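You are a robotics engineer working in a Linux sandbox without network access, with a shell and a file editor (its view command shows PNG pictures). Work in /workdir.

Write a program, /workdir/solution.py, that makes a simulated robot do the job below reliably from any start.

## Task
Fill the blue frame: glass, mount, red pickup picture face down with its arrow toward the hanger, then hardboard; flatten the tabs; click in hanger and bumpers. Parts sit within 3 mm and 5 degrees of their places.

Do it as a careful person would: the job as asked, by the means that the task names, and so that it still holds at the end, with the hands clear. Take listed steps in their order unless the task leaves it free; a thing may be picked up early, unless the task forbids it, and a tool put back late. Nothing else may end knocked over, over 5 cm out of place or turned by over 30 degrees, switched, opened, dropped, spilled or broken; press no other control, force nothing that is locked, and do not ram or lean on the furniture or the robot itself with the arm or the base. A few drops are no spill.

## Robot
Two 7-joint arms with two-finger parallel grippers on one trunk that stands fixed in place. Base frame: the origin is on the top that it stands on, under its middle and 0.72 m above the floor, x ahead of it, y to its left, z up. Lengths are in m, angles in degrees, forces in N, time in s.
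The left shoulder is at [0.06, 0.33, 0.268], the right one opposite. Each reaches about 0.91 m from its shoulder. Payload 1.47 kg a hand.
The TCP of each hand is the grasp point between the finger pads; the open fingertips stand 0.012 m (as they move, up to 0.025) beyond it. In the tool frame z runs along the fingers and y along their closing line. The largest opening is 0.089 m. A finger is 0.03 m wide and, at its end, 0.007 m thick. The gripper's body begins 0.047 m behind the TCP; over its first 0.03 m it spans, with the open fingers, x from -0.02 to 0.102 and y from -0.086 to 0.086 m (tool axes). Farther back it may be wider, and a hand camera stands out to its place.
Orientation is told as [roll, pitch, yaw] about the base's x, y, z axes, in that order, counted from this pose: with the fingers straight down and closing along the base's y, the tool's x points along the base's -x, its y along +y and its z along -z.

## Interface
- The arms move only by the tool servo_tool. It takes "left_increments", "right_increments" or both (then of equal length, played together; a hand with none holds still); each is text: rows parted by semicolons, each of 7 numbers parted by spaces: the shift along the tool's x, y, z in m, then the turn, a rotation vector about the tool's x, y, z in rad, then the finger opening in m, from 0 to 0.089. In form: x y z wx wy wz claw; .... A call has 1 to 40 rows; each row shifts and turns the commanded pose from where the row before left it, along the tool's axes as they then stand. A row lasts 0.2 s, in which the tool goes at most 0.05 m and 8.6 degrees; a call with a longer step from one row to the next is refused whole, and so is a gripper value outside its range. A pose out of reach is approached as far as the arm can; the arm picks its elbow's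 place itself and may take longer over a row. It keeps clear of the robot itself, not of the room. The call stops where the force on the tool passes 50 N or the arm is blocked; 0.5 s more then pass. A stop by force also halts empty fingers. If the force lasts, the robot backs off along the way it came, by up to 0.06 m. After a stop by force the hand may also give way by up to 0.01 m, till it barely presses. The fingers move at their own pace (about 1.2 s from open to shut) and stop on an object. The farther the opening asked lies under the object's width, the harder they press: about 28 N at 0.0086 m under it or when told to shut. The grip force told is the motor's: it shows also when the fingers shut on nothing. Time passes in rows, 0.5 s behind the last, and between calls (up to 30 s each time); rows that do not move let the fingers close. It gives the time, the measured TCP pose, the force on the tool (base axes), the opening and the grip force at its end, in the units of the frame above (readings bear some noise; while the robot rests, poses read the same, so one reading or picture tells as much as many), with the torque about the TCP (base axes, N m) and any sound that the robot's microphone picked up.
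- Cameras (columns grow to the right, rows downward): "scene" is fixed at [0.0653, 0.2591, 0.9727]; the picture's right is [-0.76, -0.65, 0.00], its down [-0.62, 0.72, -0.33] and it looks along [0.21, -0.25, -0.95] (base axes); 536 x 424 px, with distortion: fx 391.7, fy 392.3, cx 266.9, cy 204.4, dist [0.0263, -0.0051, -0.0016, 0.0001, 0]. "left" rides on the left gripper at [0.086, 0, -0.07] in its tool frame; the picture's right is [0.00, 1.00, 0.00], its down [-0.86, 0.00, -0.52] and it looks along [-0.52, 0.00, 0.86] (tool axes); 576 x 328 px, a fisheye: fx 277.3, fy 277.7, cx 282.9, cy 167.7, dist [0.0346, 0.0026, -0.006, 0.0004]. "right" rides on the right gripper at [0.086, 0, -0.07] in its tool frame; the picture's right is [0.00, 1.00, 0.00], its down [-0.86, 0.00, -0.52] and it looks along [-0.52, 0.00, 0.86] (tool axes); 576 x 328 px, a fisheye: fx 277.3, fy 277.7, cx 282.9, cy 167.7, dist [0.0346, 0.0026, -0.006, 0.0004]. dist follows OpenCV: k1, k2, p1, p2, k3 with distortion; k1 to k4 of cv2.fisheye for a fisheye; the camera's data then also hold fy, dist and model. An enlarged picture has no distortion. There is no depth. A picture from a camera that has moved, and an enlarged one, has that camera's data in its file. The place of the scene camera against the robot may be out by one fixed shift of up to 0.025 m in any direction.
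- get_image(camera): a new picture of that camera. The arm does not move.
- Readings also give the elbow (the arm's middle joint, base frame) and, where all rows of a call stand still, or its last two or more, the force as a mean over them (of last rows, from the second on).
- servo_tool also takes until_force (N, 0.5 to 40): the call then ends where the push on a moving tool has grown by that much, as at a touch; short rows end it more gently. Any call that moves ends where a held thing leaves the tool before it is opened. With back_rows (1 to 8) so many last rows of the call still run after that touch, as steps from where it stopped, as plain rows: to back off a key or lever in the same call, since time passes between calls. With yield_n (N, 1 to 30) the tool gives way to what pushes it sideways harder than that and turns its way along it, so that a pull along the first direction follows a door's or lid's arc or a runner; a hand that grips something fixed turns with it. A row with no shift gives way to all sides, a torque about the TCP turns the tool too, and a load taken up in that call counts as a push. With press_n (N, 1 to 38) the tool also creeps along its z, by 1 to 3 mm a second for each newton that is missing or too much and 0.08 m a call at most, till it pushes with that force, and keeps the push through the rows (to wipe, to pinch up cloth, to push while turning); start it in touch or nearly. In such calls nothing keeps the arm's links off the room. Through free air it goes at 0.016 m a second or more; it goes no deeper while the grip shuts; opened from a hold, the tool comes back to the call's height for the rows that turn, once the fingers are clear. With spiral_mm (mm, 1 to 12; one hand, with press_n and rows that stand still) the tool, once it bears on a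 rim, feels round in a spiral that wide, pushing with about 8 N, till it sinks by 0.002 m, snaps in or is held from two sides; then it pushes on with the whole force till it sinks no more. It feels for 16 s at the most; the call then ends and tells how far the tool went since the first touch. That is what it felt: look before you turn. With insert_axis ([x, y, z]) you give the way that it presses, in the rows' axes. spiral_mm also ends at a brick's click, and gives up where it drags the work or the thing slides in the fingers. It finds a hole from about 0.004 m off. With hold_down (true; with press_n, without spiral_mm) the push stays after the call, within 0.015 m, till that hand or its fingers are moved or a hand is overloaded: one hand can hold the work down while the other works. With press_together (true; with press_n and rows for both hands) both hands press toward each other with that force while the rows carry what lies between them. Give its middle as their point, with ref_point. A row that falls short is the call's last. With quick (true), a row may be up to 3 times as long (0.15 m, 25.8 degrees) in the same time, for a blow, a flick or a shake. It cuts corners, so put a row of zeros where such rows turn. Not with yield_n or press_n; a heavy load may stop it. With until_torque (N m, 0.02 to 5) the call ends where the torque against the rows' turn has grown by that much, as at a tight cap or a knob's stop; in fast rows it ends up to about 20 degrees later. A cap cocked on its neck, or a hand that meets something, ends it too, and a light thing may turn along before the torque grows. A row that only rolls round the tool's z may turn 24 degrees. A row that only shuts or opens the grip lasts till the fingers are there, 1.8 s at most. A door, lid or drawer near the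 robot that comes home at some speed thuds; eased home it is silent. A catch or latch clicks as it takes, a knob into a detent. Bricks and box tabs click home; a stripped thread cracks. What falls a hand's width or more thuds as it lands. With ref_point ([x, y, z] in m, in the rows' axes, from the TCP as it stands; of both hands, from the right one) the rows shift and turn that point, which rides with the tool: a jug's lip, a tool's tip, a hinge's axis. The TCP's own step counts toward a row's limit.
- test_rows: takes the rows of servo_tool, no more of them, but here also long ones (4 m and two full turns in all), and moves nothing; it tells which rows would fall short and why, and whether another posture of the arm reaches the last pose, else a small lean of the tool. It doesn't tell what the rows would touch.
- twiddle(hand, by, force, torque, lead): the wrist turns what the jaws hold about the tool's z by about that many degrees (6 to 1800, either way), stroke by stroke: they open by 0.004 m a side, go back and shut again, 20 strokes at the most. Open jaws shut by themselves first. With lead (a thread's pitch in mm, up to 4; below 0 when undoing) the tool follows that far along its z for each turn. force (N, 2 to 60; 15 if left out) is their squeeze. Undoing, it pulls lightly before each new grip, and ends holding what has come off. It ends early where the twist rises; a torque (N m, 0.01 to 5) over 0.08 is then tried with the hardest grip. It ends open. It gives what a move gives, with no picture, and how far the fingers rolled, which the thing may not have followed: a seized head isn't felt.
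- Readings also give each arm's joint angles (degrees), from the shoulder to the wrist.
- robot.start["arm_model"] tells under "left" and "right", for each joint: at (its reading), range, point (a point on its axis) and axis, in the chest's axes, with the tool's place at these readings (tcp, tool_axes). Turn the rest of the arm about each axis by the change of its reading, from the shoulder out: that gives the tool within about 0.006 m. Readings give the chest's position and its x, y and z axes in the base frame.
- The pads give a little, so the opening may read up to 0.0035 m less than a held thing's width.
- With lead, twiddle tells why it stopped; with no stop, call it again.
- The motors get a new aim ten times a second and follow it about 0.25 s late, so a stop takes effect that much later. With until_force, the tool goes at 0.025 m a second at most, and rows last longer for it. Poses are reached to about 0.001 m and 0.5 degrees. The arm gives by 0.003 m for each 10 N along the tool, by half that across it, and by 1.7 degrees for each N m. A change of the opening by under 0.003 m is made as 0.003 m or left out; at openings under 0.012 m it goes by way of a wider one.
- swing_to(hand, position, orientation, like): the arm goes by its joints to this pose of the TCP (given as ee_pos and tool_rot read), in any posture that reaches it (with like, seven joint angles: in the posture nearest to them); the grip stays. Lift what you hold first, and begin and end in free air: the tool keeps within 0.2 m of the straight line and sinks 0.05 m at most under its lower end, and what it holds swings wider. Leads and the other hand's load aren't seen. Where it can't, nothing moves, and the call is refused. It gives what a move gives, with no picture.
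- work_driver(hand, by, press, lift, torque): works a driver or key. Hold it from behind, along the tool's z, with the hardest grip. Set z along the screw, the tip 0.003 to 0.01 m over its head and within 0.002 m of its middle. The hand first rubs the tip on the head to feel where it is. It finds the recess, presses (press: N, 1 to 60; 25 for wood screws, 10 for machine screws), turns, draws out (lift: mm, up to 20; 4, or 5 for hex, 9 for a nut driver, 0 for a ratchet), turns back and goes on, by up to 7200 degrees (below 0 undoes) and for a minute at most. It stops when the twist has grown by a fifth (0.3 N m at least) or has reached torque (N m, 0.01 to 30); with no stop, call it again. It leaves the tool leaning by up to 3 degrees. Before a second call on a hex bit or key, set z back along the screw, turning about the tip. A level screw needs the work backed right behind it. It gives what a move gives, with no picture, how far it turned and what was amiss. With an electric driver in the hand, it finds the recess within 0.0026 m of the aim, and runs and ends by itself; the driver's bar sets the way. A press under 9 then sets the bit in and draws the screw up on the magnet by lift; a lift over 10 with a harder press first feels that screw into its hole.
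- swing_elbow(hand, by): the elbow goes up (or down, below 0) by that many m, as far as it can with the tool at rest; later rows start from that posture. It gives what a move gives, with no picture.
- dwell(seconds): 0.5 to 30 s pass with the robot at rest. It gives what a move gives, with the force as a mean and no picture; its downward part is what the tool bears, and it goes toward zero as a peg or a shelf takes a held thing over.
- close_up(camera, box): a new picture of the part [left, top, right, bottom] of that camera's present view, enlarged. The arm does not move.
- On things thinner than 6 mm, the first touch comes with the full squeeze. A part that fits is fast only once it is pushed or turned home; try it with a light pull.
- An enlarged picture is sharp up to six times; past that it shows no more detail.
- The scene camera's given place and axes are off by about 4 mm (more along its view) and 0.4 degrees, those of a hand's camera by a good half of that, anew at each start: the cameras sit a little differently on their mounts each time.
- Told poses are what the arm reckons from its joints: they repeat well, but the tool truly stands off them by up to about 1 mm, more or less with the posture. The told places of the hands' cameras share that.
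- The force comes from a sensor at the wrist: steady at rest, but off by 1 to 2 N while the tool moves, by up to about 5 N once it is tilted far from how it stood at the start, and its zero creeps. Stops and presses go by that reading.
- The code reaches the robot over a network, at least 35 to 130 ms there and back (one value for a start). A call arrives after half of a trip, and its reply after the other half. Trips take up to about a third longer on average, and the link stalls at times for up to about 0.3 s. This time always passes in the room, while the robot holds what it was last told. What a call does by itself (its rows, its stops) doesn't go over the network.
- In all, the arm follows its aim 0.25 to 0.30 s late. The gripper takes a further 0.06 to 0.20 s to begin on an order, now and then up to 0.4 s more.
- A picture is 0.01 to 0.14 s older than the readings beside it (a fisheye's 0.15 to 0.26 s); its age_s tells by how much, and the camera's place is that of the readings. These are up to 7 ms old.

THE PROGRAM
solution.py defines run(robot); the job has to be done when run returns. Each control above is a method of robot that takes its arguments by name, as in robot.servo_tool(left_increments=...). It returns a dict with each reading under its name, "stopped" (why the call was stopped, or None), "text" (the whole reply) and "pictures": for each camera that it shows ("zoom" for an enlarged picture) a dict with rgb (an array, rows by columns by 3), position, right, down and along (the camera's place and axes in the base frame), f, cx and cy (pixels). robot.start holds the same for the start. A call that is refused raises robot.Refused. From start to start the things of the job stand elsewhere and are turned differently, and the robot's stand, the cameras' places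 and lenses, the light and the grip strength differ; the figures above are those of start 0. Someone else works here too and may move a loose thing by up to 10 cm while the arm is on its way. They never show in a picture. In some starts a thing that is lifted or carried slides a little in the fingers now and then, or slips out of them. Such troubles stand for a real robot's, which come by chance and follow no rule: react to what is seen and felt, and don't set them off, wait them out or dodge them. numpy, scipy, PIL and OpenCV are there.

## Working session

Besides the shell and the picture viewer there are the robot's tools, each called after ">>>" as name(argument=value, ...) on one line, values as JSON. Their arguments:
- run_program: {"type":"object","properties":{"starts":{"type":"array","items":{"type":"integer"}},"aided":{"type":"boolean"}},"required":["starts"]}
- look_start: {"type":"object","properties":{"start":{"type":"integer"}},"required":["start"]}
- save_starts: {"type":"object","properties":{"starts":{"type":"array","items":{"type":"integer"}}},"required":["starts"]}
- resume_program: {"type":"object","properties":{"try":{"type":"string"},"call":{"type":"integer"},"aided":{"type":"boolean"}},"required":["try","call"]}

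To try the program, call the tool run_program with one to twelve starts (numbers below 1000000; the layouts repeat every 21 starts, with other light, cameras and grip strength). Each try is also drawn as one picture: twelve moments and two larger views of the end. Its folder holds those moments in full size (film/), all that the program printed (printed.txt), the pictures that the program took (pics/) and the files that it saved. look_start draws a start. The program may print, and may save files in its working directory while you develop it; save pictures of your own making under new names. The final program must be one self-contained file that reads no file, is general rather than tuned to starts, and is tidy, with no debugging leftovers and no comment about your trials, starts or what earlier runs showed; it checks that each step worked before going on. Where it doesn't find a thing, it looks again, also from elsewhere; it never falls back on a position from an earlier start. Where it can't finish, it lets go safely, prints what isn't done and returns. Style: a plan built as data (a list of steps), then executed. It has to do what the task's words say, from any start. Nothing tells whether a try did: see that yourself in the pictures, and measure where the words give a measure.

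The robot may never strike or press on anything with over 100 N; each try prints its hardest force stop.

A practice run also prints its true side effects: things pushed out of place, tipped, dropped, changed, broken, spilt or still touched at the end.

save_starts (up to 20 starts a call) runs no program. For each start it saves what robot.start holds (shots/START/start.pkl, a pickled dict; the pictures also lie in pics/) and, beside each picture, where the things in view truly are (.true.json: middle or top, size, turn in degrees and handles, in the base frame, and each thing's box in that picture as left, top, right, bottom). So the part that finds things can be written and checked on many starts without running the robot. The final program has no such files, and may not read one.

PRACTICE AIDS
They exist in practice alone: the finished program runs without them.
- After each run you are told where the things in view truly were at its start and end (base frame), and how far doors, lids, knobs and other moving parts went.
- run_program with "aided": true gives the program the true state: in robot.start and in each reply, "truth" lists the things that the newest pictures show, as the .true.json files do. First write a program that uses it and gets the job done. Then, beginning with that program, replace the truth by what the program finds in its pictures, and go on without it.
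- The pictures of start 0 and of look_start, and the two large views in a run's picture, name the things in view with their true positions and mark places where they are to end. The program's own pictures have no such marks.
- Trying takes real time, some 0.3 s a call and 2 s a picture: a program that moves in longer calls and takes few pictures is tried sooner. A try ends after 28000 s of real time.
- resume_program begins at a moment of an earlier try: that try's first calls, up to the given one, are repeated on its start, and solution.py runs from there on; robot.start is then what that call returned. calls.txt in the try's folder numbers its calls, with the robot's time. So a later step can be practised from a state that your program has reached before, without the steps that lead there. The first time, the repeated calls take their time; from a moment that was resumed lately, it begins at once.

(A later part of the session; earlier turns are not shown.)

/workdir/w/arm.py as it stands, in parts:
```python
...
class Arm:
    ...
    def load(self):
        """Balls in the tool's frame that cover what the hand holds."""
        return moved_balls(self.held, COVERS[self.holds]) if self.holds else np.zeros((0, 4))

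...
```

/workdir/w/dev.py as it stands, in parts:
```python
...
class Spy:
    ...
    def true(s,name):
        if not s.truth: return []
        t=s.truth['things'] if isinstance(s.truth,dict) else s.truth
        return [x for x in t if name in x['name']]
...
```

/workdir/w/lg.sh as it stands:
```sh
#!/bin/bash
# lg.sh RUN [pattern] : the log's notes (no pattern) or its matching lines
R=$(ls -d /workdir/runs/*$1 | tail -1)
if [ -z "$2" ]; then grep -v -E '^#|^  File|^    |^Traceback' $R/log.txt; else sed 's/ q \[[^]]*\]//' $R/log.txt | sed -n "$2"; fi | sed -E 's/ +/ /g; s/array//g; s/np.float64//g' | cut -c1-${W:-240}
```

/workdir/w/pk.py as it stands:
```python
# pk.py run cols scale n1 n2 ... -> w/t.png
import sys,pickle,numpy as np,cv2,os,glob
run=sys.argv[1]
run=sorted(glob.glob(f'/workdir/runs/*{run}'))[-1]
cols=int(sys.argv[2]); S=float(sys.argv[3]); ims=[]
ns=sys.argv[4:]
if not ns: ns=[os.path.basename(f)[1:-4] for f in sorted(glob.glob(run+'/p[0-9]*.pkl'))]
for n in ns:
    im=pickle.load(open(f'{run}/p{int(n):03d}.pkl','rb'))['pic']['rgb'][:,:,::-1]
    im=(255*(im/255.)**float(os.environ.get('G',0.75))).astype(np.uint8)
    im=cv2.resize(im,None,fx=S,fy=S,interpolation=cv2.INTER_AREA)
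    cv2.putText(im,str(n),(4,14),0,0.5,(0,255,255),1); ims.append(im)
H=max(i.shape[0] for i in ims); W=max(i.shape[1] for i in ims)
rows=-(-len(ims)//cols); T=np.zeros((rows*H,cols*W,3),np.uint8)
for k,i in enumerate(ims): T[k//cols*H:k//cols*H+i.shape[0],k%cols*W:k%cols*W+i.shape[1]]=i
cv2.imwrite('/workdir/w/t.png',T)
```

```bash
cd /workdir; w/lg.sh 026_start0; ls runs/026_start0/*.pkl | tr '\n' ' '; w/lg.sh 026_start0 '/STEP 8/,$p' | cut -c1-170
```

```text
STEP 7 lay_sheet ['hardboard'] call 2 t 254.8
RACKED hardboard 0.4896744627673891 [ 0. -3.01 0. 0. 0. 0. ]
INHAND hardboard 0.78 [-0.82 -0.11 -0.21 -0.1 0.13 0.14] [-0.02 0.7 0. -0. 0. -0.09]
STAND hardboard (1, 30, 30) True 0.9873562665577151
 TRUE small hardboard back [0.3, 0.074, 0.016] 179.0 180 [0.015, 0.018] 
 TRUE blue frame [0.3, 0.075, 0.011] 179.0 0 [0.002, 0.02] 
HEIGHTS [-0.25 -2.37]
RISE hardboard -0.42360381269097597
STEP 8 flatten_tabs [] call 33 t 303.9
TAB 2 (0, -15, 0) [7.43 8.61 3.2 ] [-4.3 -9.3 24.3]
TAB 0 (0, 0, 0) [-0.4 9.49 -0.14] [-3.1 -9.5 25.6]
TAB 1 (0, 0, 0) [-0.33 10.1 0.01] [-3.2 -8.2 25. ]
TAB 4 (0, 0, 0) [0.47 7.63 0.47] [-5. 8.6 25.9]
TAB 3 (0, 0, 0) [ 0.84 8.91 -0.68] [-4.1 7.6 25.1]
TAB 5 (0, 0, 15) [ 0.07 7.34 -0.4 ] [-4.1 6.4 27.3]
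 TRUE right steel tab [0.219, 0.077, 0.019] None None None -0.0
 TRUE far right steel tab [0.252, 0.017, 0.019] None None None -0.0
 TRUE near right steel tab [0.255, 0.135, 0.019] None None None -0.0
 TRUE far left steel tab [0.352, 0.014, 0.021] None None None 13.0
 TRUE near left steel tab [0.355, 0.132, 0.019] None None None -0.0
 TRUE left steel tab [0.387, 0.073, 0.019] None None None -0.0
 TRUE blue frame [0.303, 0.075, 0.011] 178.0 0 [0.002, 0.02] 
 TRUE near left steel tab [0.355, 0.132, 0.019] None None None -0.0
 TRUE near right steel tab [0.255, 0.135, 0.019] None None None -0.0
 TRUE far left steel tab [0.352, 0.014, 0.021] None None None 13.0
 TRUE left steel tab [0.387, 0.073, 0.019] None None None -0.0
 TRUE right steel tab [0.219, 0.077, 0.019] None None None -0.0
 TRUE far right steel tab [0.252, 0.017, 0.019] None None None -0.0
 TRUE blue frame [0.303, 0.075, 0.011] 178.0 0 [0.002, 0.02] 
END calls 99
runs/026_start0/p007.pkl runs/026_start0/p015.pkl runs/026_start0/p036.pkl runs/026_start0/p097.pkl runs/026_start0/p099.pkl runs/026_start0/start.pkl runs/026_start0/state07.pkl runs/026_start0/state08.pkl STEP 8 flatten_tabs [] call 33 t 303.9
#34 307 sw l [429.8 379.2 330.3] [ 0 0 180] F [ 0.6 -0.6 -0.4] w 0.0 
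#35 309 sw r [259.4 74.8 223.8] [ 0 20 -180] F [ 0. 0.4 -0.4] w 88.7 
#36 pic right [140, 0, 427, 287] flatten_tabs 
#37 312 se r [259.5 73.9 224.6] [ 0 20 -180] F [-0.2 0.2 -0.4] w 0.0 
#38 318 sw r [301.5 34.8 93.3] [20 0 0] F [-0.7 0.1 0. ] w 0.0 
#40 319 se r [301.8 35.3 54.6] [20 0 0] F [-0.3 0.6 0.1] w 0.0 
#41 321 se r [302.1 35.2 41.4] [20 0 0] F [0.1 0.7 0.8] w 0.0 {'until_force': 3.0} TOUCH 
#42 323 se r [302.9 37.2 40.1] [20 0 0] F [ -5.5 -12.1 25.6] w 0.0 {'press_n': 28, 'hold_down': True} 
#43 327 sw l [191.4 74.9 119.8] [ 0 -15 -91] F [ 0.4 -0.1 -0.5] w 0.0 
#45 328 se l [191.6 74.5 79.6] [ 0 -15 -92] F [ 0.4 0.2 -0.7] w 0.0 
#47 329 se l [191.1 74.7 55. ] [ 0 -15 -92] F [ 0.2 0. -0.1] w 0.0 
#48 332 se l [215.4 75.2 49. ] [ 0 -15 -92] F [-10.3 2. 8.1] w 0.0 
#49 334 se l [217.6 75. 45.9] [ 0 -15 -92] F [-2.4 3.5 4.6] w 0.0 {'until_force': 12} TOUCH 
TAB 2 (0, -15, 0) [7.43 8.61 3.2 ] [-4.3 -9.3 24.3]
#50 335 se l [217.8 74.3 80.4] [ 0 -15 -92] F [ 0.5 0. -0.3] w 0.0 
#51 336 se l [217.2 75.9 180.7] [ 0 -15 -92] F [ 0.4 -0.1 -0.7] w 0.0 
#52 339 sw l [352.7 156.4 78.6] [ 0 0 179] F [ 0.2 0.2 -0.5] w 0.0 
#54 340 se l [352.7 156.4 53.1] [ 0 0 179] F [ 0.2 0.2 -0.5] w 0.0 
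#55 343 se l [352.1 130.6 48.3] [ 0 0 178] F [0.4 3.6 2.7] w 0.0 
#56 345 se l [352.3 129.6 43.5] [ 0 0 178] F [-3. 3. 9.5] w 0.0 {'until_force': 12} 
TAB 0 (0, 0, 0) [-0.4 9.49 -0.14] [-3.1 -9.5 25.6]
#57 346 se l [351.6 130. 74.4] [ 0 0 178] F [ 0.1 0. -0.5] w 0.0 
#58 348 sw l [251.7 159.4 78.3] [ 0 0 178] F [ 0.4 -0.2 -0.3] w 0.0 
#60 349 se l [252.3 159.5 53.6] [ 0 0 178] F [ 0.4 0. -0.3] w 0.0 
#61 352 se l [252.4 132.3 47.9] [ 0 0 178] F [1.4 2.6 2.6] w 0.0 
#62 353 se l [252.2 131.8 43.5] [ 0 0 178] F [-1.8 3. 10.3] w 0.0 {'until_force': 12} 
TAB 1 (0, 0, 0) [-0.33 10.1 0.01] [-3.2 -8.2 25. ]
#63 354 se l [251.3 132.5 75.2] [ 0 0 178] F [ 0.4 0.2 -0.7] w 0.0 
#64 356 se r [301.2 39.6 88. ] [20 0 0] F [-0.3 0.5 -0.1] w 0.0 
#65 360 sw r [ 429.7 -379.5 330.3] [ 0 0 -180] F [-0.6 0.5 -0.2] w 0.0 
#66 361 sw l [299.4 112.4 92.8] [ 20 0 -180] F [ 0.5 0. -0.7] w 0.0 
#68 362 se l [299.4 112. 55. ] [ 20 0 -180] F [ 0.5 0.1 -0.5] w 0.0 
#69 365 se l [299.7 112.3 41.7] [ 20 0 -180] F [0.2 0.1 0.3] w 0.0 {'until_force': 3.0} TOUCH 
#70 367 se l [300.2 110.9 40.6] [ 20 0 -180] F [-6.1 9.7 25.3] w 0.0 {'press_n': 28, 'hold_down': True} 
#71 370 sw r [347.7 -11.4 78.7] [ 0 0 -1] F [0.1 0.4 0. ] w 0.0 
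#73 372 se r [348.1 -11.4 53.4] [ 0 0 -2] F [-0.3 0.3 -0.3] w 0.0 
#74 374 se r [349.3 11.9 48.3] [ 0 0 -2] F [-2.3 -9. 7.4] w 0.0 
#75 376 se r [349.2 13.8 44.2] [ 0 0 -2] F [-3.5 -8. 13.6] w 0.0 {'until_force': 12} 
TAB 4 (0, 0, 0) [0.47 7.63 0.47] [-5. 8.6 25.9]
#76 377 se r [348.9 16. 74.9] [ 0 0 -2] F [-0.2 0.3 -0.6] w 0.0 
#77 379 sw r [248. -9.2 78.4] [ 0 0 -2] F [-0.1 0.7 0. ] w 0.0 
#79 380 se r [247.6 -8.8 53.5] [ 0 0 -2] F [-0.1 0.4 -0.2] w 0.0 
#80 383 se r [249.5 16.7 47. ] [ 0 0 -2] F [-0.7 -3.7 3. ] w 0.0 
#81 384 se r [249.6 17.8 42.9] [ 0 0 -2] F [-1. -5.1 9.6] w 0.0 {'until_force': 12} 
TAB 3 (0, 0, 0) [ 0.84 8.91 -0.68] [-4.1 7.6 25.1]
#82 386 se r [248.4 17.9 74.6] [ 0 0 -2] F [-0.2 1. 0.3] w 0.0 
#83 389 se r [248.9 18.8 354.1] [ 0 0 -2] F [-0.2 0.7 -0.5] w 0.0 
#84 394 sw r [415.5 71. 175.7] [15 0 88] F [-0.5 0.5 0. ] w 0.0 
#86 396 se r [415.6 70.5 76.5] [15 0 88] F [-0.1 0.4 -0.2] w 0.0 
#88 398 se r [416. 70.6 51.8] [15 0 88] F [-0.4 0.4 -0.4] w 0.0 
#89 401 se r [391.7 71.3 47.3] [15 0 88] F [ 3.6 -0.6 2.4] w 0.0 
#90 402 se r [390.8 71.4 42.5] [15 0 88] F [-1.2 -3.7 9.4] w 0.0 {'until_force': 12} 
TAB 5 (0, 0, 15) [ 0.07 7.34 -0.4 ] [-4.1 6.4 27.3]
#91 403 se r [388.4 71.3 72.7] [15 0 88] F [-0.4 0.2 -0.5] w 0.0 
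#92 405 se l [298.1 109.9 89.6] [ 20 -1 -179] F [-0.3 3.1 -3.8] w 0.0 
#93 406 se l [297.9 108. 191.6] [ 20 0 -180] F [ 0.2 0.2 -0.6] w 0.0 
#94 408 sw l [430.4 379.8 330.2] [ 0 0 -180] F [ 0.3 0. -0.5] w 0.0 
#95 410 se r [389.5 71.6 72.8] [15 0 88] F [-0.7 0.4 0. ] w 88.1 
#96 412 sw r [260. 74.2 224.3] [ 0 20 -180] F [ 0.1 0.5 -0.5] w 88.1 
#97 pic right [142, 0, 428, 286] tabs
 TRUE right steel tab [0.219, 0.077, 0.019] None None None -0.0
 TRUE far right steel tab [0.252, 0.017, 0.019] None None None -0.0
 TRUE near right steel tab [0.255, 0.135, 0.019] None None None -0.0
 TRUE far left steel tab [0.352, 0.014, 0.021] None None None 13.0
 TRUE near left steel tab [0.355, 0.132, 0.019] None None None -0.0
 TRUE left steel tab [0.387, 0.073, 0.019] None None None -0.0
 TRUE blue frame [0.303, 0.075, 0.011] 178.0 0 [0.002, 0.02] 
#98 416 sw r [304.2 86.7 180.2] [ 0 0 -90] F [-0.5 0.5 0. ] w 88.1 
#99 pic right [151, 0, 417, 266] tabs
 TRUE near left steel tab [0.355, 0.132, 0.019] None None None -0.0
 TRUE near right steel tab [0.255, 0.135, 0.019] None None None -0.0
 TRUE far left steel tab [0.352, 0.014, 0.021] None None None 13.0
 TRUE left steel tab [0.387, 0.073, 0.019] None None None -0.0
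 TRUE right steel tab [0.219, 0.077, 0.019] None None None -0.0
 TRUE far right steel tab [0.252, 0.017, 0.019] None None None -0.0
 TRUE blue frame [0.303, 0.075, 0.011] 178.0 0 [0.002, 0.02] 
END calls 99
```

```bash
cd /workdir; python w/pk.py 026_start0 2 1 97 99
```

```text
(no output)
```

View /workdir/w/t.png

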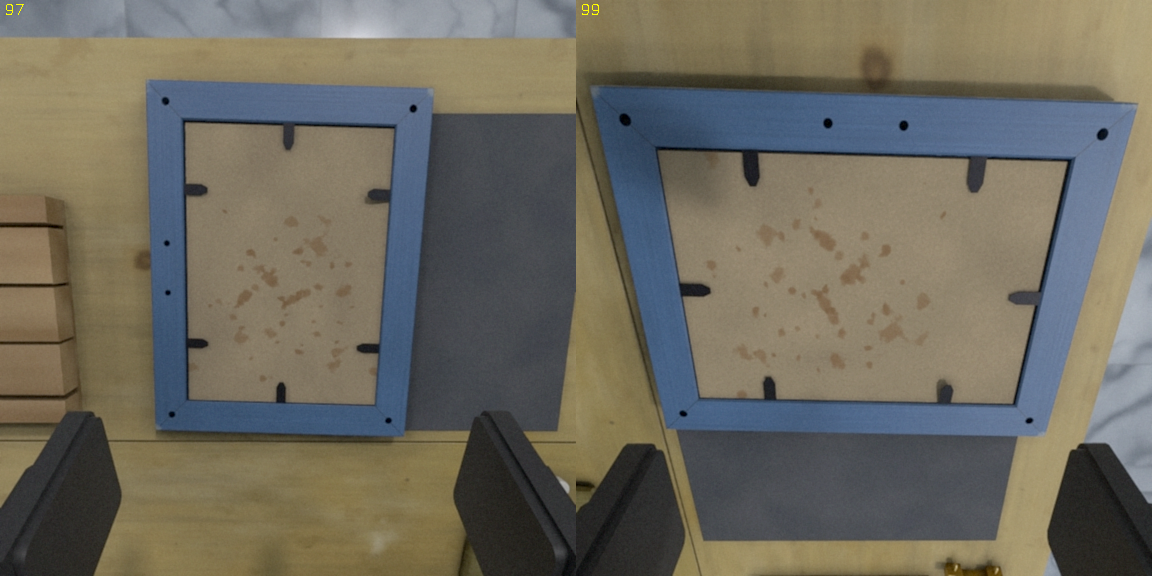

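```bash
cd /workdir; python - <<'E'
import json,glob
for n in range(21):
    T={}
    for f in glob.glob(f'shots/{n}/pics/*.true.json'):
        d=json.load(open(f)); d=d['things'] if isinstance(d,dict) else d
        for t in d: T[(t['name'],tuple(t['centre']))]=t
    T2={}
    for m in (n+21,):
      for f in glob.glob(f'shots/{m}/pics/*.true.json'):
        d=json.load(open(f)); d=d['things'] if isinstance(d,dict) else d
        for t in d: T2[(t['name'],tuple(t['centre']))]=t
    s=lambda T,k:[(t['centre'][0],t['centre'][1],t['centre'][2],t.get('yaw'),t.get('tilt')) for t in T.values() if k in t['name']]
    print(n,'F',[(a,b,y) for a,b,c,y,t in s(T,'frame')],'H',s(T,'hanger') or s(T2,'hanger'),'B',len(s(T,'bumper')),[(c,t) for a,b,c,y,t in s(T,'bumper') if t or c!=0.008])
print([t for t in T.values() if 'hanger' in t['name']])
E
```

```text
0 F [(0.3, 0.075, 179.0)] H [(0.391, -0.16, 0.006, -6.0, 90)] B 4 []
1 F [(0.291, 0.015, 90.0)] H [(0.117, 0.066, 0.006, 112.0, 90)] B 4 []
2 F [(0.262, 0.029, 111.0)] H [(0.252, -0.34, 0.006, -45.0, 90)] B 4 []
3 F [(0.295, 0.01, 90.0)] H [(0.127, -0.254, 0.006, 106.0, 90)] B 4 []
4 F [(0.295, 0.01, 90.0)] H [(0.178, -0.151, 0.006, 9.0, 90)] B 4 []
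5 F [(0.265, 0.025, -179.0)] H [(0.255, -0.325, 0.006, -58.0, 90)] B 4 []
6 F [(0.295, 0.01, 90.0)] H [(0.131, 0.0, 0.006, -109.0, 90)] B 4 []
7 F [(0.253, 0.031, 92.0)] H [(0.372, -0.303, 0.006, -53.0, 90)] B 4 [(0.01, 0)]
8 F [(0.257, 0.042, 108.0)] H [(0.169, -0.224, 0.006, -127.0, 90)] B 4 [(0.008, 180)]
9 F [(0.323, 0.05, -88.0)] H [(0.395, -0.177, 0.006, -116.0, 90)] B 4 [(0.01, 0)]
10 F [(0.296, 0.061, 168.0)] H [(0.151, -0.242, 0.006, 82.0, 90)] B 4 []
11 F [(0.333, -0.037, -89.0)] H [(0.255, -0.25, 0.016, 139.0, 0)] B 4 [(0.01, 0), (0.01, 0)]
12 F [(0.295, 0.083, 0.0)] H [(0.372, -0.173, 0.006, 149.0, 90)] B 4 []
13 F [(0.287, 0.002, 136.0)] H [(0.39, -0.266, 0.006, -179.0, 90)] B 4 []
14 F [(0.229, 0.003, 96.0)] H [(0.39, -0.173, 0.006, 73.0, 90)] B 4 []
15 F [(0.317, -0.013, -80.0)] H [(0.395, -0.189, 0.006, -116.0, 90)] B 4 []
16 F [(0.295, 0.01, 90.0)] H [(0.421, 0.003, 0.006, -104.0, 90)] B 4 [(0.008, 180)]
17 F [(0.295, 0.01, 90.0)] H [(0.12, -0.044, 0.006, -173.0, 90)] B 4 []
18 F [(0.289, 0.059, -91.0)] H [(0.405, -0.191, 0.006, -179.0, 90)] B 4 []
19 F [(0.26, 0.056, 3.0)] H [(0.206, -0.301, 0.006, 19.0, 90)] B 4 []
20 F [(0.316, 0.021, -79.0)] H [(0.409, -0.17, 0.006, -100.0, 90)] B 4 []
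[{'name': 'brass hanger', 'centre': [0.409, -0.17, 0.006], 'size': [0.044, 0.012, 0.015], 'yaw': -100.0, 'tilt': 90, 'foot_top_z': [0.0, 0.012], 'box': [76, 113, 100, 127]}]
```

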